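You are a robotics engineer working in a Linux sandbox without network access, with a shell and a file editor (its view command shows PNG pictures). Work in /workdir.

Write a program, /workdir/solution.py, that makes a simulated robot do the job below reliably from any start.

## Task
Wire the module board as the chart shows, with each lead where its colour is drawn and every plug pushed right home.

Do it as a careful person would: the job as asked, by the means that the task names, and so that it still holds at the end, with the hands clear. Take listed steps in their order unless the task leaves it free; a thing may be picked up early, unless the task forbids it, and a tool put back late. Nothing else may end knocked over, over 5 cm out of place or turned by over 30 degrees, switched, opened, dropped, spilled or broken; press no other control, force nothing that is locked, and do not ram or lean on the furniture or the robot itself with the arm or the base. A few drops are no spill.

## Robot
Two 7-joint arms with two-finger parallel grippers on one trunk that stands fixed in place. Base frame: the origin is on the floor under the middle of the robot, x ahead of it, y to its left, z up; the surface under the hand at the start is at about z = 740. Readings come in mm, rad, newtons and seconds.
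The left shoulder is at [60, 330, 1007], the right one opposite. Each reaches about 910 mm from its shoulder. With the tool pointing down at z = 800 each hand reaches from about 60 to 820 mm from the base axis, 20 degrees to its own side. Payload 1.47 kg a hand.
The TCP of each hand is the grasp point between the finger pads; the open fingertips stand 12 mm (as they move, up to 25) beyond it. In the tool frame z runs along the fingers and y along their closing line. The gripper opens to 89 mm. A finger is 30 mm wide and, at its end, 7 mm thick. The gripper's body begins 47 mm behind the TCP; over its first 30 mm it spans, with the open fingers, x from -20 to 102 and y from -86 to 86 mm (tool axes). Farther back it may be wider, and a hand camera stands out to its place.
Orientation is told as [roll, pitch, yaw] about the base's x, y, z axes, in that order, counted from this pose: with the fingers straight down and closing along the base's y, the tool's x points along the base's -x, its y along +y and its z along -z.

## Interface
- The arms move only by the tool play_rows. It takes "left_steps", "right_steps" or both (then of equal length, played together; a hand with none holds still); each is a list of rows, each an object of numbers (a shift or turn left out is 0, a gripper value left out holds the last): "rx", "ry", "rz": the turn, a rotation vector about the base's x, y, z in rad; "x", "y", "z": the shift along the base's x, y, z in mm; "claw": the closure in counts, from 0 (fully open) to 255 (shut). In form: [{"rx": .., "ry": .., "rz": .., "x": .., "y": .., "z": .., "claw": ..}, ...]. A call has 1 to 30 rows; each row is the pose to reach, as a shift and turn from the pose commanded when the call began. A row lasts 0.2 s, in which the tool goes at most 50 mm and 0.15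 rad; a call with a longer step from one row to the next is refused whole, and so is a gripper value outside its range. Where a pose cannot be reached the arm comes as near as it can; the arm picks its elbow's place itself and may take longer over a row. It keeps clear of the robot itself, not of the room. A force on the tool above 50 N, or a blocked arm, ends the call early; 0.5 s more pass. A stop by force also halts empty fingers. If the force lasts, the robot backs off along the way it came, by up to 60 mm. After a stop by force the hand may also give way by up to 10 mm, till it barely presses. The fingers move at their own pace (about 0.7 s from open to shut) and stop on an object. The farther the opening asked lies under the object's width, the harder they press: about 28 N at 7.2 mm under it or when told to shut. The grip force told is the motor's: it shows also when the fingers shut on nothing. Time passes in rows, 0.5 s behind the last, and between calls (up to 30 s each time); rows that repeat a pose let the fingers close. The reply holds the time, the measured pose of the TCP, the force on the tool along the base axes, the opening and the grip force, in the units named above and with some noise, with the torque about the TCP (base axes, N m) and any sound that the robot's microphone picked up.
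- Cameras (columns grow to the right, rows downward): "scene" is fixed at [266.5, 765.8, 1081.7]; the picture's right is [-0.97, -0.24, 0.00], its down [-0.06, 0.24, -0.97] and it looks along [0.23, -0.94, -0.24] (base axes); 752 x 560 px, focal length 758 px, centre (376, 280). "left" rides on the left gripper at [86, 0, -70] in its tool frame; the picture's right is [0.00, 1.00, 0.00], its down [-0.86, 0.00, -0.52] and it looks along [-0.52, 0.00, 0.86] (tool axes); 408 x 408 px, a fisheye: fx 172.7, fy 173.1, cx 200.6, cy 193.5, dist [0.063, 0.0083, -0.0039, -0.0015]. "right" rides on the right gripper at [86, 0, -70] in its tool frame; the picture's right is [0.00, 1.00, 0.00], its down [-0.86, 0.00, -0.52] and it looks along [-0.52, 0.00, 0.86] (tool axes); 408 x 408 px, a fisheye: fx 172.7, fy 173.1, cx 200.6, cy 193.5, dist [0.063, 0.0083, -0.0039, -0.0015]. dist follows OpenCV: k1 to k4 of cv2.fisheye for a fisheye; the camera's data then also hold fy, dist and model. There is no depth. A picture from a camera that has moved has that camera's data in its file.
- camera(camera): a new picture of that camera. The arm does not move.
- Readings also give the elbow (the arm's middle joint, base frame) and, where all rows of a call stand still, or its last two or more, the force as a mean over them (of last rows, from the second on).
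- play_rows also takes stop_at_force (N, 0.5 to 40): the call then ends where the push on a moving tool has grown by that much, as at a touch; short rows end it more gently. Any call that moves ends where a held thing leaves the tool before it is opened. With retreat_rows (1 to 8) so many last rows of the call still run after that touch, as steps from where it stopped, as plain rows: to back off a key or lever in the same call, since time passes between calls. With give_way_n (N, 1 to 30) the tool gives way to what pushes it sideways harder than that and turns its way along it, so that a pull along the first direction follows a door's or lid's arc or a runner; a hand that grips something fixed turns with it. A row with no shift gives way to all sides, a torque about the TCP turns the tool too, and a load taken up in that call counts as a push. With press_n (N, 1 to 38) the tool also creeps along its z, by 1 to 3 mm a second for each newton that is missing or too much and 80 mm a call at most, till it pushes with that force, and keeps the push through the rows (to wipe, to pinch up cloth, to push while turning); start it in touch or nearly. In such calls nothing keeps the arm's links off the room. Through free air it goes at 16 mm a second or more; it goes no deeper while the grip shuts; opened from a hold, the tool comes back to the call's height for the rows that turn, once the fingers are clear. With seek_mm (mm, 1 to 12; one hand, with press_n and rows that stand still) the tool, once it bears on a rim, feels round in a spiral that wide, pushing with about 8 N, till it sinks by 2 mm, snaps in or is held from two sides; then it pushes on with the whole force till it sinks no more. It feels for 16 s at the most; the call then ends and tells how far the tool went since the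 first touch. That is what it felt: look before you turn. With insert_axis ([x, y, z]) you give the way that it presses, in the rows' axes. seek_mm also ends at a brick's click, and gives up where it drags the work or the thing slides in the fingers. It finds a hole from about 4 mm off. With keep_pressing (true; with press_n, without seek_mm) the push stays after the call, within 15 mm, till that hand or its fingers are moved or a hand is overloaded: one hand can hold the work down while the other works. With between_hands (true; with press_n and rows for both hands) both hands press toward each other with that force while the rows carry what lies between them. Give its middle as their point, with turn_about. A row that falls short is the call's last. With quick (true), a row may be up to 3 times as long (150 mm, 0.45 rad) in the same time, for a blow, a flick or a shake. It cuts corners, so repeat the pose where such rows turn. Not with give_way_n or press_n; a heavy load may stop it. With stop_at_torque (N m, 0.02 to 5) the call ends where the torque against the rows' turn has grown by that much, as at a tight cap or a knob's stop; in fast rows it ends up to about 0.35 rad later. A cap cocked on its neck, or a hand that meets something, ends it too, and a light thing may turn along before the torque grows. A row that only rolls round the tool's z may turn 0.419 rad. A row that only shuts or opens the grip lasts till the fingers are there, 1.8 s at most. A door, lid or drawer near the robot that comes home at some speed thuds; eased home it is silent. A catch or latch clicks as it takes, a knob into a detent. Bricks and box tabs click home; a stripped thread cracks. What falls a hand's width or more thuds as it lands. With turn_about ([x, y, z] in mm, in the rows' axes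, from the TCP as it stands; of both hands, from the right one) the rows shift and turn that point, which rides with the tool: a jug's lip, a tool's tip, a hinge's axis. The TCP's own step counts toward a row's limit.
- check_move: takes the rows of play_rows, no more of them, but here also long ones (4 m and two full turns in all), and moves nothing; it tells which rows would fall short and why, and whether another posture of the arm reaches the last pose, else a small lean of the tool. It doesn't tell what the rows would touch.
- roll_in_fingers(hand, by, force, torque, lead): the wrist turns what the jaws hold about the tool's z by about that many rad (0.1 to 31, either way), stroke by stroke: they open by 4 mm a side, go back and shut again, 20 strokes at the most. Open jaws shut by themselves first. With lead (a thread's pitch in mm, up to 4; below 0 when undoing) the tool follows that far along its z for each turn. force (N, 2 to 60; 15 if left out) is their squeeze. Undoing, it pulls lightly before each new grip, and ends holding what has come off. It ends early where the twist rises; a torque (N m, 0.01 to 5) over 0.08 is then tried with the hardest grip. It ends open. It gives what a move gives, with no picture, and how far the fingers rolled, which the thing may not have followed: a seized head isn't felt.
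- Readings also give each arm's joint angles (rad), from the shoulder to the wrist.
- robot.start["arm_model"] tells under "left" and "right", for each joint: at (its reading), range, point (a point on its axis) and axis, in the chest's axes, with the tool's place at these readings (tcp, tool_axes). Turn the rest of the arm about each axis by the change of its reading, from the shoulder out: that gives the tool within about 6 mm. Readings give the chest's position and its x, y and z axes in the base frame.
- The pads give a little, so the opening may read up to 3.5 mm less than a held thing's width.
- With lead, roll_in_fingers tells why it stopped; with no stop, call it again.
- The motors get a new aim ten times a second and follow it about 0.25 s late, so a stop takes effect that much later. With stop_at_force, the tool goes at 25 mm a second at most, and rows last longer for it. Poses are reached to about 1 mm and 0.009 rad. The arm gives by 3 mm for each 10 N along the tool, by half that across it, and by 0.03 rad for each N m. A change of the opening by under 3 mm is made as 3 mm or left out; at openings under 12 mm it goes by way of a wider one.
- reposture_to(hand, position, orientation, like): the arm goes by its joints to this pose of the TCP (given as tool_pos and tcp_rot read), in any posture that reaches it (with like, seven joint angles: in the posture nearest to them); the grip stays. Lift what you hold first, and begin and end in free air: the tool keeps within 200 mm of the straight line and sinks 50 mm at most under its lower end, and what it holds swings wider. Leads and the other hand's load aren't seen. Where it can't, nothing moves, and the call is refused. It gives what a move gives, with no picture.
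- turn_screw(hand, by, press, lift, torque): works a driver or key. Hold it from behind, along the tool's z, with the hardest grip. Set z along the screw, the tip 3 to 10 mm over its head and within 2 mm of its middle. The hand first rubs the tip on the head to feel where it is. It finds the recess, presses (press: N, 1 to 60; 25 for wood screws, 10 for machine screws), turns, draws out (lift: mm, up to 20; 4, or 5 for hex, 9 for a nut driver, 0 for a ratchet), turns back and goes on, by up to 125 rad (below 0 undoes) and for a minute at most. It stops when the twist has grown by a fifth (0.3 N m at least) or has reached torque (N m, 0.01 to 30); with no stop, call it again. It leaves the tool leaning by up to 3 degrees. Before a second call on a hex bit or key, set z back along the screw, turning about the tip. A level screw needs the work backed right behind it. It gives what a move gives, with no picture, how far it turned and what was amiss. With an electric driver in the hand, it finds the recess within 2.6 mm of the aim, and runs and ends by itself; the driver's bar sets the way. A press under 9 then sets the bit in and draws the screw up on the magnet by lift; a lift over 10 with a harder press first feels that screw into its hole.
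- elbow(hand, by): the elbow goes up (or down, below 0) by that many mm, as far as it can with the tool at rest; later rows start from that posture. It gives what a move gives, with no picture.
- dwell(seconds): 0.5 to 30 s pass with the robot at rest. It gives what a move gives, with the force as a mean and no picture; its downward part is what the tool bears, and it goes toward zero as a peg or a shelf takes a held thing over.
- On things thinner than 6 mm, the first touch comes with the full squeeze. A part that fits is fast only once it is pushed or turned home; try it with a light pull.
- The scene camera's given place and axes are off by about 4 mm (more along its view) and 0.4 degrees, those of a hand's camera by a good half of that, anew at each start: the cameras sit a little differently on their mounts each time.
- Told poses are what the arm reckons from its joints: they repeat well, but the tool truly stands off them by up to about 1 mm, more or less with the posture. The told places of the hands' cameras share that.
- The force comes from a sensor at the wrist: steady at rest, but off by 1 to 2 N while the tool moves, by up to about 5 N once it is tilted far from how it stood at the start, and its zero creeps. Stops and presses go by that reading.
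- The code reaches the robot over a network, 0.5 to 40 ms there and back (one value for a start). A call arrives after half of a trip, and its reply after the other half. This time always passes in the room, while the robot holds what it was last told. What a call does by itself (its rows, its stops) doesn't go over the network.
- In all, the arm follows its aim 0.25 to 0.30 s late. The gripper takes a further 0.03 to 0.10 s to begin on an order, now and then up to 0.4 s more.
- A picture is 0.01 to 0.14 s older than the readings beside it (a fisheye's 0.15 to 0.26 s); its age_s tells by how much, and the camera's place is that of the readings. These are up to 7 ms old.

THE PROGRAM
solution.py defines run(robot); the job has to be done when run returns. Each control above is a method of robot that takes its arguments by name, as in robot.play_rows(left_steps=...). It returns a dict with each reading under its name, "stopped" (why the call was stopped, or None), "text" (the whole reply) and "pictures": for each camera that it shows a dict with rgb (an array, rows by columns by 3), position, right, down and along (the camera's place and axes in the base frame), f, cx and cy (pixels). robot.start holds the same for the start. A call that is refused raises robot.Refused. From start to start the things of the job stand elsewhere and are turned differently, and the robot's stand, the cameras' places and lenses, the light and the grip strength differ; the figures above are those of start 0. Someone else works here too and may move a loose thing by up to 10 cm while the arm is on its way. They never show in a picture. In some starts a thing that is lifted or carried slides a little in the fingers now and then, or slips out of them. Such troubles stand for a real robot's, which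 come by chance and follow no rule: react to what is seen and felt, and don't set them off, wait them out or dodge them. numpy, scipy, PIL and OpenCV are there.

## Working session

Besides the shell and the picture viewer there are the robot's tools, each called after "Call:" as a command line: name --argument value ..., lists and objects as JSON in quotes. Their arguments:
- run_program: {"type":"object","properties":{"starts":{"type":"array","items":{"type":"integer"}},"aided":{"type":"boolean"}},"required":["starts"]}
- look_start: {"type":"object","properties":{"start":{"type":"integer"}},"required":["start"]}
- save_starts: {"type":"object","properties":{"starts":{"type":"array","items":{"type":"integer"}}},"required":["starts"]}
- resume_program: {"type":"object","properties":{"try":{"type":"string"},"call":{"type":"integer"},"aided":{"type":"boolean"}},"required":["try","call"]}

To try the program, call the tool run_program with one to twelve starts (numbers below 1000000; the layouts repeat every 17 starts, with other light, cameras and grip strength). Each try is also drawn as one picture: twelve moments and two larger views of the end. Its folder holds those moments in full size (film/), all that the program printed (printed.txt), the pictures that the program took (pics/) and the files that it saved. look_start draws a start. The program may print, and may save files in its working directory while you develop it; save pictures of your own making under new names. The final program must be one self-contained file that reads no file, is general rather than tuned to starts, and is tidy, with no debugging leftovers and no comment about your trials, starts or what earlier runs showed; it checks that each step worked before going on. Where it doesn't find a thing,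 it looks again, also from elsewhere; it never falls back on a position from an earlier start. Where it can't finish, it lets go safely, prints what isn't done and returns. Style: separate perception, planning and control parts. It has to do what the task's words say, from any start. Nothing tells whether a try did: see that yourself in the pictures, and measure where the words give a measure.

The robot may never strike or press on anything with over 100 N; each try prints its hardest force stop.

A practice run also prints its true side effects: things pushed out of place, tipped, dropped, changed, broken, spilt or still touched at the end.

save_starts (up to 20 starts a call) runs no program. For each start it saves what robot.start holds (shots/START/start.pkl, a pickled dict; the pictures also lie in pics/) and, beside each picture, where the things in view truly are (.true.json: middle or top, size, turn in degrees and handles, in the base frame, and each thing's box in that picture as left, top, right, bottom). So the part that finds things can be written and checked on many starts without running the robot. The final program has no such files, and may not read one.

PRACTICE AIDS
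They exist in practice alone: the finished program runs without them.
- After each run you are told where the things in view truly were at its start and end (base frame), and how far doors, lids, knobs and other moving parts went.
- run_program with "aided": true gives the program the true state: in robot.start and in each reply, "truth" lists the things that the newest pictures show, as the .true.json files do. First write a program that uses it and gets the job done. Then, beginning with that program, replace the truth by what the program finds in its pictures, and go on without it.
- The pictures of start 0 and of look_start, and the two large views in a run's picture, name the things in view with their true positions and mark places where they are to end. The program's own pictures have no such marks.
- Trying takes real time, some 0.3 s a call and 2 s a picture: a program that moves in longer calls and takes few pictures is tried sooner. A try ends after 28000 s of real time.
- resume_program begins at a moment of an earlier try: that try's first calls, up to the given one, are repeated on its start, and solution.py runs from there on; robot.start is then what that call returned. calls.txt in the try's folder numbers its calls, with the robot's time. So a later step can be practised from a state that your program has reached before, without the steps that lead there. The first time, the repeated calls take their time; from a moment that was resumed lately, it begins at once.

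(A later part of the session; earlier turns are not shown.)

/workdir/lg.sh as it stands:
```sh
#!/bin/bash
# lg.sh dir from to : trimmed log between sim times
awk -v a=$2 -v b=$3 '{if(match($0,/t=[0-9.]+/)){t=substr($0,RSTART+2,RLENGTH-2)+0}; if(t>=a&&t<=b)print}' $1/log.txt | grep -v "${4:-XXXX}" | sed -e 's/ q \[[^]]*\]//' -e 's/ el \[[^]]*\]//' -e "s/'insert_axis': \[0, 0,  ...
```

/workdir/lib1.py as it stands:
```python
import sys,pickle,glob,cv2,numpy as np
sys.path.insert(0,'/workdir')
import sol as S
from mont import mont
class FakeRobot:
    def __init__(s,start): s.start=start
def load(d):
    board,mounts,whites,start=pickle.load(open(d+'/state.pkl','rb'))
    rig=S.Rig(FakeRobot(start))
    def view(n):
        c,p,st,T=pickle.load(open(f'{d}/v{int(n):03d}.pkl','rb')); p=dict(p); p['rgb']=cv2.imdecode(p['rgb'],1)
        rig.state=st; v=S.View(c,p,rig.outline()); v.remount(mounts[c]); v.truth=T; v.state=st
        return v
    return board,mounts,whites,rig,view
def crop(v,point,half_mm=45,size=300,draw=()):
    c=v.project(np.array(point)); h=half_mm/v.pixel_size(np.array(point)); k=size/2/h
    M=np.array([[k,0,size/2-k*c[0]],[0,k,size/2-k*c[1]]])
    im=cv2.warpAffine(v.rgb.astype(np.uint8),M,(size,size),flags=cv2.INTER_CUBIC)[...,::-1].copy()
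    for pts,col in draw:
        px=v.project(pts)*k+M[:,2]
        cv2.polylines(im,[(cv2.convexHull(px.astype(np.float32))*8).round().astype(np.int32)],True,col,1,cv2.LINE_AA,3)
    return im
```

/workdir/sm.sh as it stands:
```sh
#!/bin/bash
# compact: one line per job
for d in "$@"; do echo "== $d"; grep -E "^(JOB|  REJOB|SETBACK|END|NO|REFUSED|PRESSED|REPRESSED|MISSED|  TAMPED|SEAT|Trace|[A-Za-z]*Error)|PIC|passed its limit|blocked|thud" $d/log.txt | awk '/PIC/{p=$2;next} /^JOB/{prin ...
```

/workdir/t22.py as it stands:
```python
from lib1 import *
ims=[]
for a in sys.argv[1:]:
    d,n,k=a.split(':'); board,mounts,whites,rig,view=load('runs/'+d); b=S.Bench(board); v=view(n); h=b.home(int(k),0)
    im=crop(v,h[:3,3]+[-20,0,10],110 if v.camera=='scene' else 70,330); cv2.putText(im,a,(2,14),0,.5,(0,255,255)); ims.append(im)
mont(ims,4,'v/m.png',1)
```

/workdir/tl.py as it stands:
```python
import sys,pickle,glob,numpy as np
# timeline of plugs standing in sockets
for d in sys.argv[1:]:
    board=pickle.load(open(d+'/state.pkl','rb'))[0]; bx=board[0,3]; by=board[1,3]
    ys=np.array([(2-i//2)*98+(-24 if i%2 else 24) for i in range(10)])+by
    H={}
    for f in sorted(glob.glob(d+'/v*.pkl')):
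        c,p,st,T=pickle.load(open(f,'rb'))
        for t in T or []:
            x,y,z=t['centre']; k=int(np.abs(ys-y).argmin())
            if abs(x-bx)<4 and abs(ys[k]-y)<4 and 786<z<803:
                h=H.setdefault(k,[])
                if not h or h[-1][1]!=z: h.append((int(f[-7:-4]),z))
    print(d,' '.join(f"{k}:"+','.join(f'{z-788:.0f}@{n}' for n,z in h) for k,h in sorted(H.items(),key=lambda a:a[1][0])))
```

Call:
run_program --starts '[62,64,65,66,67,68,69,70,71,72,73,74]' --aided true

```text
start 62: the program ran to its end; ended at 1235 s after 774 calls; force stops 0; side effects: none; picture: runs/040_start62/film.png
truly, at the start (base frame, mm): red lead middle [533.0, 303.0, 743.0]; red plug middle [636.0, 294.0, 747.0], turned -108.0 degrees; red plug middle [622.0, 250.0, 747.0], turned -108.0 degrees; yellow lead middle [521.0, -61.0, 743.0]; yellow plug middle [625.0, -66.0, 747.0], turned -108.0 degrees; yellow plug middle [611.0, -111.0, 747.0], turned -105.0 degrees; green lead middle [471.0, -215.0, 743.0]; green plug middle [558.0, -160.0, 747.0], turned -71.0 degrees; green plug middle [573.0, -203.0, 747.0], turned -71.0 degrees; black lead middle [517.0, 140.0, 743.0]; black plug middle [618.0, 124.0, 747.0], turned -112.0 degrees; black plug middle [601.0, 81.0, 747.0], turned -112.0 degrees; blue lead middle [521.0, 4.0, 743.0]; blue plug middle [619.0, 33.0, 747.0], turned -85.0 degrees; blue plug middle [624.0, -12.0, 747.0], turned -90.0 degrees
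truly, at the end (base frame, mm): red lead middle [727.0, 179.0, 879.0]; red plug middle [702.0, 220.0, 788.0], turned -90.0 degrees; red plug middle [702.0, 122.0, 788.0], turned 104.0 degrees; yellow lead middle [699.0, 82.0, 811.0]; yellow plug middle [702.0, 24.0, 788.0], turned 89.0 degrees; yellow plug middle [702.0, 172.0, 788.0], turned -2.0 degrees; green lead middle [702.0, -122.0, 809.0]; green plug middle [702.0, -172.0, 788.0], turned 59.0 degrees; green plug middle [702.0, -24.0, 788.0], turned -2.0 degrees; black lead middle [714.0, -164.0, 813.0]; black plug middle [702.0, -220.0, 788.0], turned 164.0 degrees; black plug middle [702.0, -122.0, 789.0], turned 104.0 degrees; blue lead middle [702.0, 12.0, 812.0]; blue plug middle [702.0, 73.0, 788.0], turned 89.0 degrees; blue plug middle [702.0, -74.0, 788.0], turned 4.0 degrees; spacer pillar middle [497.0, 525.0, 762.0], turned -90.0 degrees
The board is wired, with every plug home.

start 64: the program ran to its end; ended at 1240 s after 768 calls; force stops 0; side effects: none; picture: runs/040_start64/film.png
truly, at the start (base frame, mm): red lead middle [513.0, 314.0, 743.0]; red plug middle [610.0, 281.0, 747.0], turned -122.0 degrees; red plug middle [586.0, 242.0, 747.0], turned -122.0 degrees; yellow lead middle [490.0, -92.0, 745.0]; yellow plug middle [568.0, -31.0, 747.0], turned -64.0 degrees; yellow plug middle [587.0, -56.0, 747.0], turned -60.0 degrees; green lead middle [502.0, -133.0, 743.0]; green plug middle [608.0, -120.0, 747.0], turned -94.0 degrees; green plug middle [596.0, -165.0, 747.0], turned -93.0 degrees; black lead middle [494.0, 123.0, 743.0]; black plug middle [580.0, 179.0, 747.0], turned -70.0 degrees; black plug middle [596.0, 135.0, 747.0], turned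 -70.0 degrees; blue lead middle [468.0, 38.0, 743.0]; blue plug middle [562.0, 80.0, 747.0], turned -79.0 degrees; blue plug middle [571.0, 35.0, 747.0], turned -78.0 degrees
truly, at the end (base frame, mm): red lead middle [749.0, 224.0, 856.0]; red plug middle [702.0, 270.0, 788.0], turned 180.0 degrees; red plug middle [702.0, 172.0, 788.0], turned 121.0 degrees; yellow lead middle [734.0, 129.0, 838.0]; yellow plug middle [702.0, 74.0, 788.0], turned 91.0 degrees; yellow plug middle [702.0, 222.0, 788.0], turned 89.0 degrees; green lead middle [753.0, -50.0, 847.0]; green plug middle [702.0, -122.0, 788.0], turned 89.0 degrees; green plug middle [702.0, 26.0, 788.0], turned 90.0 degrees; black lead middle [739.0, -126.0, 873.0]; black plug middle [702.0, -170.0, 788.0], turned 89.0 degrees; black plug middle [702.0, -72.0, 788.0], turned 75.0 degrees; blue lead middle [710.0, 67.0, 817.0]; blue plug middle [702.0, 124.0, 788.0], turned 90.0 degrees; blue plug middle [702.0, -24.0, 788.0], turned 0.0 degrees; spacer pillar middle [497.0, 575.0, 762.0], turned -90.0 degrees
The board is wired, with every plug home.

start 65: the program ran to its end; ended at 1353 s after 842 calls; force stops 0; side effects: none; picture: runs/040_start65/film.png
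truly, at the start (base frame, mm): red lead middle [460.0, 122.0, 743.0]; red plug middle [562.0, 136.0, 747.0], turned -95.0 degrees; red plug middle [558.0, 91.0, 747.0], turned -95.0 degrees; yellow lead middle [415.0, -159.0, 743.0]; yellow plug middle [518.0, -151.0, 747.0], turned -99.0 degrees; yellow plug middle [511.0, -197.0, 747.0], turned -99.0 degrees; green lead middle [377.0, -299.0, 743.0]; green plug middle [477.0, -272.0, 747.0], turned -88.0 degrees; green plug middle [478.0, -318.0, 747.0], turned -88.0 degrees; black lead middle [467.0, 9.0, 743.0]; black plug middle [570.0, 13.0, 747.0], turned -101.0 degrees; black plug middle [561.0, -32.0, 747.0], turned -101.0 degrees; blue lead middle [460.0, -95.0, 743.0]; blue plug middle [560.0, -72.0, 747.0], turned -90.0 degrees; blue plug middle [560.0, -118.0, 747.0], turned -90.0 degrees; spacer pillar middle [447.0, 425.0, 762.0], turned -90.0 degrees
truly, at the end (base frame, mm): red lead middle [694.0, 69.0, 852.0]; red plug middle [652.0, 120.0, 788.0], turned 76.0 degrees; red plug middle [652.0, 22.0, 788.0], turned 90.0 degrees; yellow lead middle [654.0, -22.0, 821.0]; yellow plug middle [652.0, 72.0, 788.0], turned 178.0 degrees; yellow plug middle [652.0, -76.0, 788.0], turned 75.0 degrees; green lead middle [660.0, -211.0, 812.0]; green plug middle [652.0, -272.0, 788.0], turned 74.0 degrees; green plug middle [652.0, -124.0, 788.0], turned -16.0 degrees; black lead middle [676.0, -269.0, 872.0]; black plug middle [652.0, -222.0, 788.0], turned 120.0 degrees; black plug middle [652.0, -320.0, 788.0], turned 105.0 degrees; blue lead middle [650.0, -78.0, 813.0]; blue plug middle [652.0, -26.0, 788.0], turned 89.0 degrees; blue plug middle [652.0, -174.0, 788.0], turned 13.0 degrees; spacer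 pillar middle [447.0, 425.0, 762.0], turned -90.0 degrees
The board is wired, with every plug home.

start 66: the program ran to its end; ended at 1488 s after 895 calls; force stops 0; side effects: none; picture: runs/040_start66/film.png
truly, at the start (base frame, mm): red lead middle [399.0, 180.0, 743.0]; red plug middle [502.0, 174.0, 747.0], turned -106.0 degrees; red plug middle [489.0, 130.0, 747.0], turned -106.0 degrees; yellow lead middle [413.0, -187.0, 743.0]; yellow plug middle [512.0, -156.0, 747.0], turned -85.0 degrees; yellow plug middle [515.0, -202.0, 747.0], turned -85.0 degrees; green lead middle [417.0, -284.0, 743.0]; green plug middle [518.0, -300.0, 747.0], turned -112.0 degrees; green plug middle [501.0, -342.0, 747.0], turned -112.0 degrees; black lead middle [388.0, -44.0, 744.0]; black plug middle [457.0, 25.0, 747.0], turned -58.0 degrees; black plug middle [485.0, -3.0, 747.0], turned -60.0 degrees; blue lead middle [401.0, -85.0, 744.0]; blue plug middle [508.0, -72.0, 747.0], turned -89.0 degrees; blue plug middle [493.0, -118.0, 747.0], turned -95.0 degrees; wiring chart middle [844.0, -123.0, 873.0], turned -91.0 degrees
truly, at the end (base frame, mm): red lead middle [617.0, 76.0, 814.0]; red plug middle [602.0, 22.0, 788.0], turned 166.0 degrees; red plug middle [602.0, 120.0, 788.0], turned 87.0 degrees; yellow lead middle [643.0, 11.0, 817.0]; yellow plug middle [602.0, 72.0, 788.0], turned 86.0 degrees; yellow plug middle [602.0, -76.0, 788.0], turned 0.0 degrees; green lead middle [643.0, -196.0, 860.0]; green plug middle [601.0, -272.0, 788.0], turned 90.0 degrees; green plug middle [602.0, -124.0, 788.0], turned 89.0 degrees; black lead middle [619.0, -276.0, 872.0]; black plug middle [602.0, -222.0, 788.0], turned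 164.0 degrees; black plug middle [602.0, -320.0, 788.0], turned -30.0 degrees; blue lead middle [633.0, -90.0, 861.0]; blue plug middle [602.0, -174.0, 788.0], turned 11.0 degrees; blue plug middle [602.0, -26.0, 788.0], turned 92.0 degrees; spacer pillar middle [397.0, 425.0, 762.0], turned -90.0 degrees
Setback with the blue lead: the plug slipped out of the fingers.
The board is wired, with every plug home.

start 67: the program ran to its end; ended at 1469 s after 917 calls; force stops 0; side effects: none; picture: runs/040_start67/film.png
truly, at the start (base frame, mm): red lead middle [407.0, 269.0, 743.0]; red plug middle [507.0, 295.0, 747.0], turned -88.0 degrees; red plug middle [508.0, 249.0, 747.0], turned -88.0 degrees; yellow lead middle [417.0, -66.0, 757.0]; yellow plug middle [514.0, -37.0, 748.0], turned -161.0 degrees; yellow plug middle [516.0, -68.0, 747.0], turned -22.0 degrees; green lead middle [468.0, -166.0, 743.0]; green plug middle [568.0, -146.0, 747.0], turned -92.0 degrees; green plug middle [567.0, -192.0, 747.0], turned -92.0 degrees; black lead middle [463.0, 116.0, 743.0]; black plug middle [544.0, 179.0, 747.0], turned -65.0 degrees; black plug middle [563.0, 138.0, 747.0], turned -65.0 degrees; blue lead middle [415.0, 19.0, 743.0]; blue plug middle [505.0, 76.0, 747.0], turned -66.0 degrees; blue plug middle [512.0, 32.0, 747.0], turned -67.0 degrees
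truly, at the end (base frame, mm): red lead middle [689.0, 214.0, 873.0]; red plug middle [652.0, 172.0, 788.0], turned 75.0 degrees; red plug middle [652.0, 270.0, 788.0], turned 78.0 degrees; yellow lead middle [664.0, 159.0, 811.0]; yellow plug middle [652.0, 74.0, 788.0], turned 106.0 degrees; yellow plug middle [652.0, 222.0, 788.0], turned 75.0 degrees; green lead middle [693.0, -45.0, 820.0]; green plug middle [652.0, -122.0, 788.0], turned 90.0 degrees; green plug middle [652.0, 26.0, 788.0], turned 90.0 degrees; black lead middle [688.0, -128.0, 873.0]; black plug middle [652.0, -170.0, 788.0], turned 75.0 degrees; black plug middle [652.0, -72.0, 788.0], turned 74.0 degrees; blue lead middle [635.0, 59.0, 802.0]; blue plug middle [652.0, 124.0, 788.0], turned 88.0 degrees; blue plug middle [652.0, -24.0, 788.0], turned 2.0 degrees; spacer pillar middle [447.0, 575.0, 762.0], turned -90.0 degrees
Setback with the green lead: the plug slipped out of the fingers.
Setback with the black lead: the plug slipped out of the fingers.
The board is wired, with every plug home.

start 68: the program ran to its end; ended at 2600 s after 1634 calls; force stops 1, the hardest at 50 N; side effects: none; picture: runs/040_start68/film.png
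truly, at the start (base frame, mm): red lead middle [431.0, 213.0, 743.0]; red plug middle [535.0, 213.0, 747.0], turned -103.0 degrees; red plug middle [524.0, 168.0, 747.0], turned -103.0 degrees; yellow lead middle [456.0, -147.0, 743.0]; yellow plug middle [559.0, -138.0, 747.0], turned -98.0 degrees; yellow plug middle [553.0, -184.0, 747.0], turned -98.0 degrees; green lead middle [430.0, -316.0, 743.0]; green plug middle [500.0, -241.0, 747.0], turned -56.0 degrees; green plug middle [526.0, -279.0, 747.0], turned -56.0 degrees; black lead middle [425.0, 76.0, 743.0]; black plug middle [521.0, 112.0, 747.0], turned -83.0 degrees; black plug middle [527.0, 66.0, 747.0], turned -83.0 degrees; blue lead middle [463.0, -2.0, 743.0]; blue plug middle [565.0, 8.0, 747.0], turned -97.0 degrees; blue plug middle [559.0, -37.0, 747.0], turned -97.0 degrees
truly, at the end (base frame, mm): red lead middle [692.0, 114.0, 871.0]; red plug middle [652.0, 72.0, 788.0], turned 89.0 degrees; red plug middle [652.0, 170.0, 788.0], turned 76.0 degrees; yellow lead middle [669.0, 29.0, 815.0]; yellow plug middle [652.0, -26.0, 788.0], turned 89.0 degrees; yellow plug middle [652.0, 122.0, 788.0], turned 12.0 degrees; green lead middle [653.0, -154.0, 821.0]; green plug middle [652.0, -74.0, 788.0], turned 161.0 degrees; green plug middle [652.0, -222.0, 788.0], turned 105.0 degrees; black lead middle [661.0, -197.0, 811.0]; black plug middle [652.0, -172.0, 788.0], turned 76.0 degrees; black plug middle [652.0, -270.0, 788.0], turned -74.0 degrees; blue lead middle [648.0, -51.0, 815.0]; blue plug middle [652.0, 24.0, 789.0], turned -2.0 degrees; blue plug middle [652.0, -124.0, 788.0], turned 90.0 degrees; spacer pillar middle [447.0, 475.0, 762.0], turned -90.0 degrees
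Setback with the black lead: the plug did not stay in its socket.
Setback with the red lead: the plug is not where it was.
Setback with the blue lead: the plug is out of reach.
The blue plug in socket 4 from the left may not be right home.

start 69: the program ran to its end; ended at 1442 s after 875 calls; force stops 0; side effects: none; picture: runs/040_start69/film.png
truly, at the start (base frame, mm): red lead middle [400.0, 339.0, 743.0]; red plug middle [503.0, 342.0, 747.0], turned -101.0 degrees; red plug middle [494.0, 297.0, 747.0], turned -101.0 degrees; yellow lead middle [456.0, 50.0, 743.0]; yellow plug middle [557.0, 31.0, 747.0], turned -110.0 degrees; yellow plug middle [540.0, -11.0, 747.0], turned -114.0 degrees; green lead middle [407.0, -72.0, 743.0]; green plug middle [509.0, -66.0, 747.0], turned -100.0 degrees; green plug middle [501.0, -112.0, 747.0], turned -100.0 degrees; black lead middle [443.0, 190.0, 743.0]; black plug middle [540.0, 225.0, 747.0], turned -83.0 degrees; black plug middle [545.0, 179.0, 747.0], turned -83.0 degrees; blue lead middle [426.0, 148.0, 745.0]; blue plug middle [531.0, 131.0, 747.0], turned -106.0 degrees; blue plug middle [509.0, 98.0, 747.0], turned -108.0 degrees
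truly, at the end (base frame, mm): red lead middle [686.0, 278.0, 876.0]; red plug middle [652.0, 222.0, 788.0], turned 122.0 degrees; red plug middle [652.0, 320.0, 788.0], turned 91.0 degrees; yellow lead middle [657.0, 169.0, 824.0]; yellow plug middle [652.0, 272.0, 788.0], turned 165.0 degrees; yellow plug middle [652.0, 124.0, 788.0], turned 91.0 degrees; green lead middle [701.0, 0.0, 850.0]; green plug middle [652.0, -72.0, 788.0], turned 89.0 degrees; green plug middle [652.0, 76.0, 788.0], turned 90.0 degrees; black lead middle [677.0, -59.0, 825.0]; black plug middle [652.0, -120.0, 788.0], turned -89.0 degrees; black plug middle [652.0, -22.0, 788.0], turned 76.0 degrees; blue lead middle [648.0, 77.0, 816.0]; blue plug middle [652.0, 26.0, 788.0], turned -90.0 degrees; blue plug middle [652.0, 174.0, 788.0], turned -3.0 degrees
Setback with the black lead: the plug is held back.
Setback with the blue lead: the plug slipped out of the fingers.
The board is wired, with every plug home.

start 70: the program ran to its end; ended at 1296 s after 813 calls; force stops 0; side effects: none; picture: runs/040_start70/film.png
truly, at the start (base frame, mm): red lead middle [382.0, 270.0, 743.0]; red plug middle [485.0, 275.0, 747.0], turned -100.0 degrees; red plug middle [477.0, 230.0, 747.0], turned -100.0 degrees; yellow lead middle [361.0, -34.0, 743.0]; yellow plug middle [462.0, -11.0, 747.0], turned -91.0 degrees; yellow plug middle [462.0, -57.0, 747.0], turned -90.0 degrees; green lead middle [332.0, -157.0, 743.0]; green plug middle [427.0, -119.0, 747.0], turned -81.0 degrees; green plug middle [434.0, -164.0, 747.0], turned -81.0 degrees; black lead middle [370.0, 178.0, 743.0]; black plug middle [472.0, 181.0, 747.0], turned -101.0 degrees;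 black plug middle [463.0, 136.0, 747.0], turned -101.0 degrees; blue lead middle [406.0, 13.0, 744.0]; blue plug middle [480.0, 84.0, 747.0], turned -59.0 degrees; blue plug middle [504.0, 44.0, 747.0], turned -60.0 degrees; thumb nut middle [487.0, 575.0, 747.0], turned -90.0 degrees
truly, at the end (base frame, mm): red lead middle [633.0, 223.0, 879.0]; red plug middle [602.0, 172.0, 788.0], turned 106.0 degrees; red plug middle [602.0, 270.0, 788.0], turned 60.0 degrees; yellow lead middle [630.0, 148.0, 860.0]; yellow plug middle [602.0, 222.0, 788.0], turned 105.0 degrees; yellow plug middle [602.0, 74.0, 788.0], turned 89.0 degrees; green lead middle [648.0, -52.0, 852.0]; green plug middle [602.0, -122.0, 788.0], turned 90.0 degrees; green plug middle [602.0, 26.0, 788.0], turned 14.0 degrees; black lead middle [595.0, -146.0, 815.0]; black plug middle [602.0, -72.0, 788.0], turned 163.0 degrees; black plug middle [602.0, -170.0, 788.0], turned 91.0 degrees; blue lead middle [597.0, 69.0, 805.0]; blue plug middle [602.0, 124.0, 788.0], turned 91.0 degrees; blue plug middle [602.0, -24.0, 788.0], turned 91.0 degrees; spacer pillar middle [397.0, 575.0, 762.0], turned -90.0 degrees
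Setback with the black lead: no way to the plug.
The board is wired, with every plug home.

start 71: the program ran to its end; ended at 1242 s after 782 calls; force stops 0; side effects: none; picture: runs/040_start71/film.png
truly, at the start (base frame, mm): red lead middle [361.0, 349.0, 743.0]; red plug middle [463.0, 334.0, 747.0], turned -111.0 degrees; red plug middle [447.0, 291.0, 747.0], turned -111.0 degrees; yellow lead middle [354.0, -18.0, 743.0]; yellow plug middle [445.0, 30.0, 747.0], turned -75.0 degrees; yellow plug middle [457.0, -14.0, 747.0], turned -75.0 degrees; green lead middle [407.0, -161.0, 743.0]; green plug middle [498.0, -112.0, 747.0], turned -74.0 degrees; green plug middle [510.0, -156.0, 747.0], turned -74.0 degrees; black lead middle [414.0, 268.0, 743.0]; black plug middle [514.0, 239.0, 747.0], turned -122.0 degrees; black plug middle [490.0, 200.0, 747.0], turned -122.0 degrees; blue lead middle [381.0, 140.0, 743.0]; blue plug middle [484.0, 144.0, 747.0], turned -101.0 degrees; blue plug middle [475.0, 99.0, 747.0], turned -101.0 degrees; spacer pillar middle [397.0, 625.0, 762.0], turned -90.0 degrees
truly, at the end (base frame, mm): red lead middle [631.0, 266.0, 873.0]; red plug middle [602.0, 320.0, 788.0], turned 59.0 degrees; red plug middle [602.0, 222.0, 788.0], turned 14.0 degrees; yellow lead middle [638.0, 197.0, 833.0]; yellow plug middle [602.0, 272.0, 788.0], turned 105.0 degrees; yellow plug middle [602.0, 124.0, 788.0], turned 90.0 degrees; green lead middle [635.0, 5.0, 870.0]; green plug middle [602.0, -72.0, 788.0], turned 120.0 degrees; green plug middle [602.0, 76.0, 788.0], turned 88.0 degrees; black lead middle [599.0, -47.0, 804.0]; black plug middle [602.0, -22.0, 788.0], turned 92.0 degrees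; black plug middle [602.0, -120.0, 788.0], turned 93.0 degrees; blue lead middle [630.0, 100.0, 818.0]; blue plug middle [602.0, 174.0, 788.0], turned -166.0 degrees; blue plug middle [602.0, 26.0, 788.0], turned 90.0 degrees; spacer pillar middle [397.0, 625.0, 762.0], turned -90.0 degrees
The board is wired, with every plug home.

start 72: the program ran to its end; ended at 1284 s after 799 calls; force stops 0; side effects: none; picture: runs/040_start72/film.png
truly, at the start (base frame, mm): red lead middle [377.0, 221.0, 743.0]; red plug middle [468.0, 271.0, 747.0], turned -74.0 degrees; red plug middle [480.0, 227.0, 747.0], turned -74.0 degrees; yellow lead middle [455.0, -105.0, 743.0]; yellow plug middle [533.0, -38.0, 747.0], turned -63.0 degrees; yellow plug middle [555.0, -79.0, 747.0], turned -63.0 degrees; green lead middle [374.0, -147.0, 744.0]; green plug middle [469.0, -106.0, 747.0], turned -80.0 degrees; green plug middle [477.0, -151.0, 747.0], turned -79.0 degrees; black lead middle [429.0, 194.0, 744.0]; black plug middle [530.0, 176.0, 747.0], turned -113.0 degrees; black plug middle [512.0, 134.0, 747.0], turned -113.0 degrees; blue lead middle [462.0, 30.0, 743.0]; blue plug middle [560.0, 60.0, 747.0], turned -86.0 degrees; blue plug middle [563.0, 14.0, 747.0], turned -86.0 degrees
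truly, at the end (base frame, mm): red lead middle [660.0, 211.0, 818.0]; red plug middle [652.0, 270.0, 788.0], turned 164.0 degrees; red plug middle [652.0, 172.0, 788.0], turned 106.0 degrees; yellow lead middle [662.0, 122.0, 824.0]; yellow plug middle [652.0, 74.0, 788.0], turned 90.0 degrees; yellow plug middle [652.0, 222.0, 788.0], turned -15.0 degrees; green lead middle [652.0, -56.0, 812.0]; green plug middle [652.0, -122.0, 788.0], turned 0.0 degrees; green plug middle [652.0, 26.0, 788.0], turned 0.0 degrees; black lead middle [693.0, -113.0, 851.0]; black plug middle [652.0, -170.0, 788.0], turned -180.0 degrees; black plug middle [652.0, -72.0, 788.0], turned 122.0 degrees; blue lead middle [652.0, 31.0, 812.0]; blue plug middle [652.0, 124.0, 788.0], turned 178.0 degrees; blue plug middle [652.0, -24.0, 788.0], turned 90.0 degrees; spacer pillar middle [447.0, 575.0, 762.0], turned -90.0 degrees
The board is wired, with every plug home.

start 73: the program ran to its end; ended at 1764 s after 1132 calls; force stops 0; side effects: none; picture: runs/040_start73/film.png
truly, at the start (base frame, mm): red lead middle [419.0, 220.0, 743.0]; red plug middle [515.0, 180.0, 747.0], turned -126.0 degrees; red plug middle [488.0, 143.0, 747.0], turned -126.0 degrees; yellow lead middle [424.0, -142.0, 743.0]; yellow plug middle [527.0, -139.0, 747.0], turned -101.0 degrees; yellow plug middle [518.0, -184.0, 747.0], turned -101.0 degrees; green lead middle [463.0, -281.0, 743.0]; green plug middle [562.0, -255.0, 747.0], turned -88.0 degrees; green plug middle [564.0, -300.0, 747.0], turned -88.0 degrees; black lead middle [430.0, 65.0, 743.0]; black plug middle [532.0, 63.0, 747.0], turned -105.0 degrees; black plug middle [521.0, 18.0, 747.0], turned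 -105.0 degrees; blue lead middle [415.0, -41.0, 743.0]; blue plug middle [517.0, -28.0, 747.0], turned -95.0 degrees; blue plug middle [513.0, -73.0, 747.0], turned -95.0 degrees
truly, at the end (base frame, mm): red lead middle [694.0, 125.0, 869.0]; red plug middle [652.0, 72.0, 788.0], turned 106.0 degrees; red plug middle [652.0, 170.0, 788.0], turned 76.0 degrees; yellow lead middle [647.0, 24.0, 812.0]; yellow plug middle [652.0, -26.0, 788.0], turned 93.0 degrees; yellow plug middle [652.0, 122.0, 788.0], turned 88.0 degrees; green lead middle [700.0, -151.0, 847.0]; green plug middle [652.0, -222.0, 788.0], turned 106.0 degrees; green plug middle [652.0, -74.0, 788.0], turned 90.0 degrees; black lead middle [660.0, -189.0, 826.0]; black plug middle [652.0, -172.0, 788.0], turned 90.0 degrees; black plug middle [652.0, -270.0, 788.0], turned 1.0 degrees; blue lead middle [644.0, -67.0, 813.0]; blue plug middle [652.0, 23.0, 788.0], turned 90.0 degrees; blue plug middle [652.0, -124.0, 788.0], turned 90.0 degrees; spacer pillar middle [447.0, 475.0, 762.0], turned -90.0 degrees
Setback with the green lead: the plug is held back.
Setback with the green lead: the plug did not stay in its socket.
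Setback with the green lead: the plug is not between the fingers.
The board is wired, with every plug home.

start 74: the program ran to its end; ended at 1435 s after 891 calls; force stops 0; side effects: none; picture: runs/040_start74/film.png
truly, at the start (base frame, mm): red lead middle [371.0, 322.0, 743.0]; red plug middle [474.0, 331.0, 747.0], turned -98.0 degrees; red plug middle [467.0, 286.0, 747.0], turned -98.0 degrees; yellow lead middle [384.0, -25.0, 745.0]; yellow plug middle [480.0, 20.0, 747.0], turned -77.0 degrees; yellow plug middle [484.0, -25.0, 747.0], turned -76.0 degrees; green lead middle [401.0, -92.0, 744.0]; green plug middle [501.0, -112.0, 747.0], turned -114.0 degrees; green plug middle [484.0, -155.0, 747.0], turned -116.0 degrees; black lead middle [378.0, 212.0, 743.0]; black plug middle [481.0, 214.0, 747.0], turned -102.0 degrees; black plug middle [472.0, 169.0, 747.0], turned -102.0 degrees; blue lead middle [409.0, 74.0, 743.0]; blue plug middle [501.0, 120.0, 747.0], turned -76.0 degrees; blue plug middle [512.0, 76.0, 747.0], turned -76.0 degrees; wiring chart middle [828.0, -11.0, 873.0], turned -96.0 degrees
truly, at the end (base frame, mm): red lead middle [603.0, 262.0, 885.0]; red plug middle [602.0, 320.0, 788.0], turned 59.0 degrees; red plug middle [602.0, 222.0, 788.0], turned -89.0 degrees; yellow lead middle [611.0, 186.0, 814.0]; yellow plug middle [602.0, 124.0, 788.0], turned 90.0 degrees; yellow plug middle [602.0, 272.0, 788.0], turned 26.0 degrees; green lead middle [648.0, -7.0, 823.0]; green plug middle [602.0, -72.0, 788.0], turned 75.0 degrees; green plug middle [602.0, 76.0, 788.0], turned 0.0 degrees; black lead middle [596.0, -93.0, 819.0]; black plug middle [602.0, -22.0, 788.0], turned 178.0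 degrees; black plug middle [602.0, -120.0, 788.0], turned 90.0 degrees; blue lead middle [633.0, 97.0, 867.0]; blue plug middle [602.0, 174.0, 788.0], turned 75.0 degrees; blue plug middle [602.0, 26.0, 788.0], turned -1.0 degrees; spacer pillar middle [397.0, 625.0, 762.0], turned -90.0 degrees
Setback with the red lead: no way to the plug.
The board is wired, with every plug home.
```

```bash
cd /workdir; W=1500 ./sm.sh runs/040_start* | sed -e 's/\( T[-0-9.]*\) \(8\.[3-9]\|9\.[0-9]\|10\.[0-9]\)/\1/g' -e 's/REPRESSED \([0-9]\) True True/R\1/g' | grep -v "|OK T-\?0\.[0-9] T-\?0\.[0-9]$" | grep -v '^$' | sed -e 's/ T-\?0\.[0-9] T-\?0\.[0-9] |R\([0-9]\)/ r\1/g'; python3 tl.py runs/040_start* | tr ' ' '\n' | grep -E ",|runs" | tr '\n' ' '
```

```text
== runs/040_start62
#29 t=332 green [-95 -219 -23] h-174 p19 r L30 -> 5 f-0 turn-7 c1.5 |OK T6.0 6.5 T4.9 6.8 T0.1 T-0.3
#54 t=736 black [-103 82 -29] h-22 p-0 r L22 -> 7 f15 turn-143 c4.9 |OK T1.1 T0.4 T0.6
#59 t=821 black [-108 -141 -23] h174 p24 r L30 -> 9 f-15 turn-9 c1.1 |OK T-0.1 T-0.0 r0 r1 T3.5 T3.2 |NO: SHOVE |R2 T4.5 T4.0 |NO: SHOVE |NO: SNAG [-44 0 30] |REPRESSED 3 False True r4 r5 r6 r7 r8 T8.4 6.8 r3 |END real=1383
== runs/040_start64
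#46 t=568 black
#62 t=774 yellow
#71 t=892 yellow [-79 29 -20] h-161 p30 l L30 -> 1 f15 turn-4 c1.3 |NO: EDGES 18.0 True |OK T0.5 T0.0 T0.4 r0 r2 T2.9 T4.6 |NO: SHOVE |R3 r4 r5 r6 r7 r8 r9 |END real=1320
== runs/040_start65
#38 t=407 yellow [-142 -97 -29] h-9 p-0 r L30 -> 4 f-15 turn-186 c5.1 |PRESSED False True [-1.1 0.7 -0.6] |NO: CURE T0.0 T0.0
#67 t=958 green [-140 -86 -25] h156 p14 r L30 -> 5 f-15 turn9 c1.0 |OK T4.0 6.8 T0.2 T4.1 7.1 T6.0 6.5 T0.1 r0 r1 r2 r3 T9.5 6.5 T5.7 T0.2 T3.7 r4 T0.2 T5.4 T3.1 |NO: SHOVE |R6 r7 r8 r9 |END real=1580
== runs/040_start66
 |NO WAY right [533 -229 890] 0
#14 t=75 blue [-110 -18 -29] h-6 p-0 r L22 -> 3 f-0 turn-174 c4.7 |THUD t=115.7 |SB slipped out of the fingers
#18 t=128 green [-84 -198 -29] h-22 p-0 r L30 -> 8 f-0 turn-158 c5.1 |OK T1.3 T1.1 |NO: CURE T1.2 T1.0
#64 t=934 blue
#70 t=983 blue [-188 21 -29] h23 p-0 l L-50 -> None f180 [-200 81 -24] turn-23 c3.3 |NO WAY left [433 -181 890] 0 |NO WAY left [433 -181 890] 0 |NO WAY left [433 -181 890] 0
#88 t=1126 blue [-50 72 -17] h-150 p40 r L30 d0 a-1 r17 o30 -> 6 f-15 turn-30 c3.5 |NO: EDGES 19.5 False |OK T-0.1 T-0.4 r0 T-0.2 r1 r2 r3 r4 r5 r7 T1.3 T1.2 |NO: SHOVE |R8 T1.2 T1.0 |R9 |NO WAY right [482 -295 810] 0 |END real=1499
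== runs/040_start67
#29 t=335 green [-87 -189 -23] h-146 p19 r L30 -> 5 f15 turn-19 c1.6 |NO: EDGES 19.1 True |SB slipped out of the fingers
#33 t=382 green [-94 -127 -22] h-163 p22 r L30 -> 5 f0 turn-16 c0.9 |NO: EDGES 20.0 True |OK T2.8 T3.0 |NO: CURE T2.8 T2.9 |NO: CURE T0.3 T0.0
#51 t=709 black [-106 -164 -28] h159 p12 r L30 -> 9 f-15 turn7 c1.0 |SB slipped out of the fingers
#72 t=985 yellow
#81 t=1098 yellow [-172 99 -27] h173 p10 l L30 -> 1 f-15 turn-7 c1.3 |OK T0.2 T-0.0 r0 r2 T4.8 7.3 T5.6 7.3 T-0.2 T0.9 r3 r4 r5 r6 T1.2 T-0.4 T0.6 T-0.2 T3.1 T-0.3 |R7 r8 T1.8 r9 |END real=1501
== runs/040_start68
#14 t=69 blue [-88 58 -29] h-7 p-0 l L30 -> 3 f-0 turn187 c3.1 |PRESSED False True [-2 -0.7 0.4] T2.7 T2.9 |NO: CURE T-0.0 T-0.0
#33 t=473 yellow [-92 5 -25] h-150 p18 r L22 -> 1 f-0 turn-30 c2.2 |NO: EDGES 18.5 True |NO: EDGES 19.6 True |OK T0.7 T0.8 |NO: SNAG [-19 -4 15]
#45 t=652 black [-118 -78 -22] h162 p27 r L30 -> 9 f-15 turn3 c1.8 |NO: EDGES 19.6 True |NO: EDGES 18.5 True |PRESSED False True [-7.4 3.3 -5.3] |NO: NO GRIP 0.0 [-0 -0 -3] |NO PLUG in 9 0.0 |SB did not stay in its socket S9:0/0.47 T-8.2 T-9.4 T-9.5 |NO PLUG in 9 10.1 |REPRESSED 9 False False
#67 t=973 red [-127 238 -17] h133 p18 l L30 -> 0 f-0 turn47 c1.5 |SB is not where it was
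#75 t=1064 green [-93 -138 -25] h172 p16 r L30 -> 5 f-15 turn-7 c1.2 |FORCESTOP t=1122.0 rows3 |PRESSED False True [2.2 -2.2 -4.4] T-0.3 T-0.1 13.7 T2.7 7.3 T3.0 7.3 T5.7 6.4 T3.0 7.3 |NO: SNAG [-8 2 6]
#87 t=1283 red [-136 133 -28] h177 p13 l L30 -> 2 f-0 turn3 c0.6 |OK T-0.2 T-0.1 r0 r1 T0.1 T-0.0 |NO: SNAG [-63 -1 52] |REPRESSED 3 False True r4 r5 T2.6 r6 T1.4 r7 r8 r9 T-0.0 T0.2 |NO: SNAG [-4 0 2] |NO: SNAG [-16 0 7] |NO: SNAG [-27 -11 14] |NO: SNAG [-25 4 14] |NO: SNAG [-22 0 16] |REPRESSED 3 False True r0 r1 T3.8 T2.7 |NO: SHOVE |R2 T-8.9 T-8.6 |NO PLUG in 3 8.7 |REPRESSED 3 False False T3.3 r4 T1.2 T-0.5 T0.6 T1.0 |R5 r6 T2.4 r7 r8 r9 |NO: POP heard S3:0/0.6 T-8.8 T-8.4 |NO PLUG in 3 9.2 |REPRESSED 3 False False
#112 t=2018 blue [16 83 14] h-54 p31 l L36 d5 a-2 r19 o22 -> 3 f-0 turn-114 c9.2 |SB is out of reach |NO WAY left [483 -106 891] 0
#132 t=2139 blue [-0 -74 12] h165 p90 r L22 d5 a-8 r0 o26 -> 6 f-0 turn15 c3.9 |OK T0.3 T6.2 6.7 T0.7
#135 t=2223 blue [-162 17 -28] h125 p12 r L30 -> 3 f-0 turn55 c1.0 |OK T0.1 T0.3 |NO: SNAG [-13 1 9] r0 r1 r2 r4 r5 T9.2 7.3 T9.4 7.3 T9.5 6.7 T9.3 6.7 T9.3 6.7 T3.4 |NO: SHOVE |R6 T1.9 r7 r8 r9 |END real=2794
== runs/040_start69
#14 t=77 green [-143 -165 -29] h-10 p-0 r L30 -> 8 f0 turn-170 c3.9 |OK T2.5 T2.7 |NO: CURE T0.0 T-0.2
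#33 t=413 black [-90 -278 -23] h-132 p26 r L30 -> 9 f0 turn-48 c1.1 |NO: EDGES 18.8 True |SB is held back
#54 t=725 yellow
#70 t=929 blue
#74 t=972 blue [-196 -54 -29] h-8 p-0 l L30 -> 6 f0 turn188 c3.4 |THUD t=991.7 |SB slipped out of the fingers
#85 t=1080 blue [-101 -62 -25] h159 p19 l L30 -> 3 f0 turn21 c1.9 |OK T0.1 T0.2 r0 r1 r2 T3.3 7.6 r4 r5 T3.1 T4.1 |NO: SHOVE |R6 r7 T-0.3 T1.7 r8 r9 |END real=1542
== runs/040_start70
#14 t=72 blue [-123 33 -29] h31 p-0 l L30 -> 3 f-0 turn149 c3.6 |OK T2.9 T3.2 |NO: CURE T-0.0 T0.3
#23 t=228 blue [-86 76 -23] h-147 p24 l L30 -> 6 f-0 turn-34 c1.3 |OK T0.6 T0.6 |NO: SNAG [-20 0 16]
#35 t=390 yellow [-82 -15 -18] h-175 p39 l L30 -> 1 f15 turn10 c2.0 |OK T0.4 T0.3 |NO WAY left [357 153 875] 0
#45 t=538 green [-102 -146 -22] h-171 p23 r L30 -> 5 f-0 turn-9 c1.0 |NO: EDGES 19.1 True |NO: EDGES 19.1 True |OK T1.3 8.1 T-0.1 T-0.0
#50 t=642 black [-140 86 -29] h-11 p-0 r L22 -> 7 f-0 turn-169 c5.4 |NO WAY right [448 138 881] 1 |SETBACK no way to the plug
#67 t=895 black [-85 -227 -29] h159 p-0 r L22 -> 7 f-15 turn6 c2.9 |OK T0.1 T-0.1 r0 r1 r2 r3 r4 T0.1 T0.9 T0.3 T1.7 T2.5 |NO: SHOVE |R5 r6 T0.2 T3.2 T4.5 |NO: SHOVE |R8 r9 |END real=1427
== runs/040_start71
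#29 t=307 blue [-65 -92 -23] h-128 p23 l L30 -> 3 f15 turn-37 c2.3 |OK T0.2 T0.0 |NO WAY left [358 145 874] 0
#49 t=617 black [-94 -142 -24] h-155 p21 r L30 -> 9 f30 turn5 c1.7 |NO: EDGES 19.1 True |NO: EDGES 19.6 True |OK T1.1 T0.5 T0.9 |NO: SNAG [-15 0 12]
#63 t=800 red [-99 141 -23] h-174 p24 l L30 -> 2 f15 turn9 c1.6 |NO: not found |OK T0.1 T0.2 r0 r1 r3 T0.2 r4 r5 r6 r7 T7.3 T8.4 7.1 T8.0 6.9 T3.0 |NO: SHOVE |R8 T0.8 r9 |NO WAY left [483 271 809] 1 |END real=1302
== runs/040_start72
#56 t=768 green
#65 t=890 green [-97 -131 -29] h169 p-0 r L14 -> 5 f0 turn12 c3.8 |OK T0.2 T0.3 r0 T5.8 T6.6 |NO: SHOVE |R1 r2 T2.8 T1.2 T0.8 |R3 T3.3 T0.0 11.2 r4 T6.5 11.2 T8.3 |NO: SHOVE |R6 r7 r8 r9 |END real=1466
== runs/040_start73
#14 t=72 blue [-140 -24 -29] h-5 p-0 r L30 -> 6 f0 turn-175 c3.8 |THUD t=106.3 |OK T1.6 T1.6 |NO: CURE T0.1 T-0.1
#23 t=231 blue [-64 -79 -19] h146 p30 r L30 -> 3 f0 turn34 c1.3 |NO: EDGES 19.5 True |OK T0.4 T0.5 |NO: SNAG [-22 -0 17]
#40 t=478 yellow [-125 -89 -29] h-11 p-0 r L30 -> 4 f0 turn-169 c4.4 |OK T4.8 6.8 T0.0 T1.7 T4.3 |NO: stuck T1.3 T0.9
#47 t=590 yellow
#61 t=780 green [-139 -95 -29] h169 p-0 r L30 -> 5 f0 turn11 c1.9 |SB is held back
#65 t=813 green [-125 -108 -29] h171 p-0 r L30 -> 5 f0 turn9 c4.5 |PRESSED False True [-9.8 -0.3 8.9] |NO: NO GRIP 0.0 [-1 -1 -3] |NO PLUG in 5 0.0 |SB did not stay in its socket S5:0/0.66 T-8.5 T-8.8 |NO PLUG in 5 9.9 |REPRESSED 5 False False
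#79 t=948 green [26 -35 11] h140 p5 r L5 d4 a35 r0 o17 -> None f-45 [-125 -35 -24] turn-5 c2.8 |MISSED [-0 -0.4 5.5] 46.3 |SB is not between the fingers
#90 t=999 green
#101 t=1067 green [-124 -38 -23] h173 p17 r L30 -> 5 f0 turn7 c0.6 |OK T2.5 T2.8 |NO: CURE T0.2 T0.0
#117 t=1316 black [-87 -147 -23] h-143 p22 r L30 -> 9 f0 turn-37 c1.3 |OK T-0.1 T0.2 r0 r1 T1.1 T0.7 |R2 T1.3 T1.1 |NO: SHOVE |R3 T5.1 T1.4 T3.8 T1.0 r4 r5 T3.1 T5.2 |NO: SHOVE |R6 r7 T0.1 T5.7 6.5 T5.4 6.5 T5.6 6.5 T4.7 6.8 T1.8 |NO: SHOVE |R8 |END real=1897
== runs/040_start74
 |NO WAY left [535 225 890] 0
#14 t=77 green [-102 -211 -29] h-24 p-0 r L30 -> 8 f-15 turn-170 c4.0 |OK T2.8 T2.9 |NO: CURE T0.1 T0.3
#43 t=556 yellow [-75 -29 -24] h-125 p21 l L30 -> 1 f30 turn-24 c2.2 |OK T0.7 T0.5 |NO: SNAG [-9 -5 8]
#57 t=723 black
#61 t=770 black [-141 -242 -29] h163 p-0 r L30 -> 7 f0 turn17 c2.1 |OK T0.2 T0.3 |NO: SNAG [-25 -1 19]
#68 t=841 red [-129 232 -29] h-8 p-0 l L30 -> 2 f0 turn189 c8.0 |NO WAY left [455 333 816] 1 |SETBACK no way to the plug
#76 t=940 red [-93 147 -23] h172 p25 r L14 -> 2 f0 turn9 c4.2 |NO: EDGES 19.6 True |OK T0.2 T0.4 r0 T0.8 T-0.0 T0.4 |NO: SNAG [-15 -8 12] |REPRESSED 1 False True r3 r4 r5 T0.1 r6 r7 T1.5 T6.7 T1.3 T1.0 |R8 T0.2 T0.3 |NO: SNAG [-25 1 20] |REPRESSED 9 False True T0.5 T0.5 |NO: SNAG [-14 -7 12] |REPRESSED 1 False True r9 T0.8 r1 |NO WAY left [480 270 810] 1 |END real=1488
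runs/040_start62 runs/040_start64 runs/040_start65 runs/040_start66 runs/040_start67 3:1@18,0@85 runs/040_start68 3:0@22,1@93,0@139,1@141 6:0@27,1@79,0@93 runs/040_start69 runs/040_start70 runs/040_start71 9:1@53,0@67 runs/040_start72 runs/040_start73 4:1@44,0@121 runs/040_start74 1:1@47,0@80 
```

```bash
cd /workdir && ./lg.sh runs/040_start68 1395 1700 "^SURVEY" | cut -c1-150 | awk '/TAMPED|SNAG|PIC|REPRESSED|stop_at_force.: 3.5|heard|swing/' | head -120
```

```text
 t=1399.9 l rows29 [572.9 101.1 889.] F [-1.2 -1.3 -0.7] g30.0 {'stop_at_force': 3.5} 
REPRESSED 1 True True
 t=1401.0 l swing [579.8 25.6 839.] F [-1.5 -1.3 -0.7] g30.0 dq0.01 
 TAMPED 0.1 10.1
 TAMPED -0.0 10.4
 t=1422.3 l rows29 [576.4 24. 884.3] F [0.8 -2.3 -2.1] g30.0 {'stop_at_force': 3.5} STOP force
NO: SNAG [-63. -1. 52.]
 PIC 91 scene
 PIC 92 left
 t=1427.9 l rows20 [617.4 26.4 845.] F [-1.7 -1.2 -0.7] g30.5 {'stop_at_force': 3.5} 
 t=1434.2 l rows23 [551.2 25.5 853.8] F [-1.4 -1.3 -0.6] g10.4 {'stop_at_force': 3.5} 
REPRESSED 3 False True
 t=1435.2 l swing [532.2 24.9 913.2] F [-1.3 -1.2 -0.8] g10.4 dq0.01 
 t=1437.2 l swing [579.6 88.2 1074.5] F [-1.4 -1.6 -0.8] g10.4 dq0.07 
 t=1439.3 l swing [399.8 340. 1099.1] F [-1.4 -1.3 -0.7] g10.4 dq0.01 
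 t=1442.2 r swing [547.1 -281.5 1051.6] F [0.6 0.5 -0.7] g10.1 dq0.03 
 t=1445.0 r swing [562.6 -25.1 899.3] F [0.5 1. -0.9] g10.1 dq0.05 
 t=1446.7 r swing [580.4 -24.8 838.9] F [0.4 0.6 -0.7] g10.1 dq0.06 
 TAMPED -0.2 10.1
 TAMPED -0.0 10.4
 t=1468.8 r rows29 [569.8 -25.1 889.8] F [1. 0.5 -1.] g30.5 {'stop_at_force': 3.5} 
REPRESSED 4 True True
 t=1469.8 r swing [582.6 -54.4 839.8] F [0.3 1. -0.6] g30.5 dq0.05 
 TAMPED 0.1 8.7
 TAMPED -0.0 9.2
 t=1496.1 r rows29 [573.7 -51.8 889.] F [0.9 0.7 -0.9] g30.5 {'stop_at_force': 3.5} 
REPRESSED 5 True True
 t=1497.0 r swing [555.4 -51.9 949.1] F [1.2 1.1 -0.6] g30.5 dq0.05 
 t=1498.7 r swing [580.1 -123. 839.] F [0.8 1. -0.5] g30.5 dq0.01 
 TAMPED 2.6 9.2
 TAMPED 0.5 10.9
 TAMPED 0.7 10.1
 t=1525.9 r rows29 [571. -123.1 890.6] F [0.8 1.1 -1.2] g30.0 {'stop_at_force': 3.5} 
REPRESSED 6 True True
 t=1526.9 r swing [582.7 -152. 839.5] F [0.9 1. -1.1] g30.0 dq0.03 
 TAMPED 1.4 9.5
 TAMPED -0.5 10.1
 TAMPED -0.5 10.1
 t=1554.3 r rows29 [573.2 -148.8 888.7] F [0.9 0.8 -0.7] g30.0 {'stop_at_force': 3.5} 
REPRESSED 7 True True
 t=1555.4 r swing [555.3 -149.5 949.2] F [0.6 0.6 -1.2] g30.0 dq0.05 
 t=1557.4 r swing [487.1 -110.4 840.9] F [1. 0.2 -0.8] g30.0 dq0.02 
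 t=1559.4 r swing [565. -240. 898.7] F [0.6 1.1 -0.8] g30.0 dq0.02 
 t=1560.6 r swing [582.3 -239.6 839.3] F [0.8 0.5 -1.1] g30.0 dq0.01 
 TAMPED 0.4 10.1
 TAMPED 0.3 10.1
 t=1582.0 r rows29 [573.2 -243.5 889.8] F [0.8 1. -1.1] g30.0 {'stop_at_force': 3.5} 
REPRESSED 8 True True
 t=1583.0 r swing [583.2 -288. 839.4] F [0.7 1.2 -0.8] g30.0 dq0.02 
 TAMPED 0.5 10.1
 TAMPED 0.6 10.1
 t=1604.2 r rows29 [573.6 -290.1 890.2] F [0.3 1.1 -1.1] g30.0 {'stop_at_force': 3.5} 
REPRESSED 9 True True
 t=1606.1 r swing [566.5 -360.3 992.8] F [0.9 1.2 -1.1] g30.0 dq0.03 
 t=1608.0 r swing [399.5 -340.1 1100.1] F [0.7 0.7 -0.9] g30.0 dq0.01 
 t=1610.1 l swing [543.9 290.2 1046.] F [-1.2 -1. -1.1] g10.4 dq0.03 
 t=1612.2 l swing [562.1 24.8 899.1] F [-1.3 -1.2 -0.9] g10.4 dq0.07 
 t=1613.2 l swing [580.3 25.3 839.4] F [-1.3 -1.3 -0.9] g10.4 dq0.07 
 TAMPED -0.0 10.4
 TAMPED 0.2 10.4
 t=1629.6 l rows29 [635.5 24.9 834.5] F [-0.8 -2.7 -2.4] g29.1 {'stop_at_force': 3.5} STOP force
NO: SNAG [-4. 0. 2.]
 PIC 93 scene
 PIC 94 left
 t=1632.0 l rows7 [631.5 24.3 837.4] F [-0.1 -2.8 -3.4] g29.1 {'stop_at_force': 3.5} STOP force
 t=1634.9 l rows27 [624.1 25. 839.6] F [-1. -1.6 -0.9] g10.1 {'stop_at_force': 3.5} STOP force
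NO: SNAG [-16. 0. 7.]
 PIC 95 scene
 PIC 96 left
 t=1637.1 l rows3 [617.9 25.1 844.7] F [-0.1 -1.7 -3.2] g10.1 {'stop_at_force': 3.5} 
 t=1640.1 l rows25 [613. 13.4 847.2] F [0.4 -1. -4.3] g22.1 {'stop_at_force': 3.5} STOP force
NO: SNAG [-27. -11. 14.]
 PIC 97 scene
 PIC 98 left
 t=1642.7 l rows5 [617.9 24.6 846.5] F [-0.5 -2.2 -2.1] g22.1 {'stop_at_force': 3.5} 
 t=1645.0 l rows25 [614.4 28.7 846.6] F [0.1 -3. -3.6] g21.6 {'stop_at_force': 3.5} STOP force
NO: SNAG [-25. 4. 14.]
 PIC 99 scene
 PIC 100 left
 t=1647.1 l rows2 [618.5 25.1 846.1] F [-1.1 -1.7 -1.] g22.1 {'stop_at_force': 3.5} 
 t=1649.5 l rows25 [617.5 24.8 849.2] F [-0.7 -2.9 -3.] g29.7 {'stop_at_force': 3.5} STOP force
NO: SNAG [-22. 0. 16.]
 PIC 101 scene
 PIC 102 left
 t=1651.6 l rows2 [618.5 24.6 846.1] F [-1.1 -1.6 -1.] g30.0 {'stop_at_force': 3.5} 
REPRESSED 3 False True
 t=1652.8 l swing [579.2 23.8 976.] F [-1. -1. -1.2] g30.0 dq0.05 heard: pop
 t=1654.7 l swing [500.8 18.5 866.9] F [-1.1 -1.4 -0.7] g30.0 dq0.04 
 t=1657.4 l swing [565.3 189.9 899.] F [-1.3 -1.4 -0.8] g30.0 dq0.01 
 t=1658.5 l swing [583.6 189.7 839.] F [-1.1 -1.7 -0.6] g30.0 dq0.01 
 TAMPED -0.1 10.1
 TAMPED -0.1 10.1
 t=1680.1 l rows29 [571.5 191. 888.4] F [-1.4 -1.7 -0.7] g30.0 {'stop_at_force': 3.5} 
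REPRESSED 0 True True
 t=1681.3 l swing [553.3 189.6 948.4] F [-1.3 -1.7 -0.8] g30.0 dq0.01 
 t=1683.8 l swing [564.8 103.9 899.2] F [-1.1 -1.4 -0.8] g30.0 dq0.01 
 t=1684.9 l swing [582.4 104. 839.3] F [-1.2 -1.4 -0.5] g30.0 dq0.01 
 TAMPED 0.2 10.1
 TAMPED 0.3 10.4
```

```bash
cd /workdir && python3 t22.py 040_start68:91:3 040_start68:92:3 040_start68:93:3 040_start68:94:3 040_start68:95:3 040_start68:96:3 040_start68:97:3 040_start68:98:3 040_start68:99:3 040_start68:100:3 040_start68:101:3 040_start68:102:3
```

```text
(no output)
```

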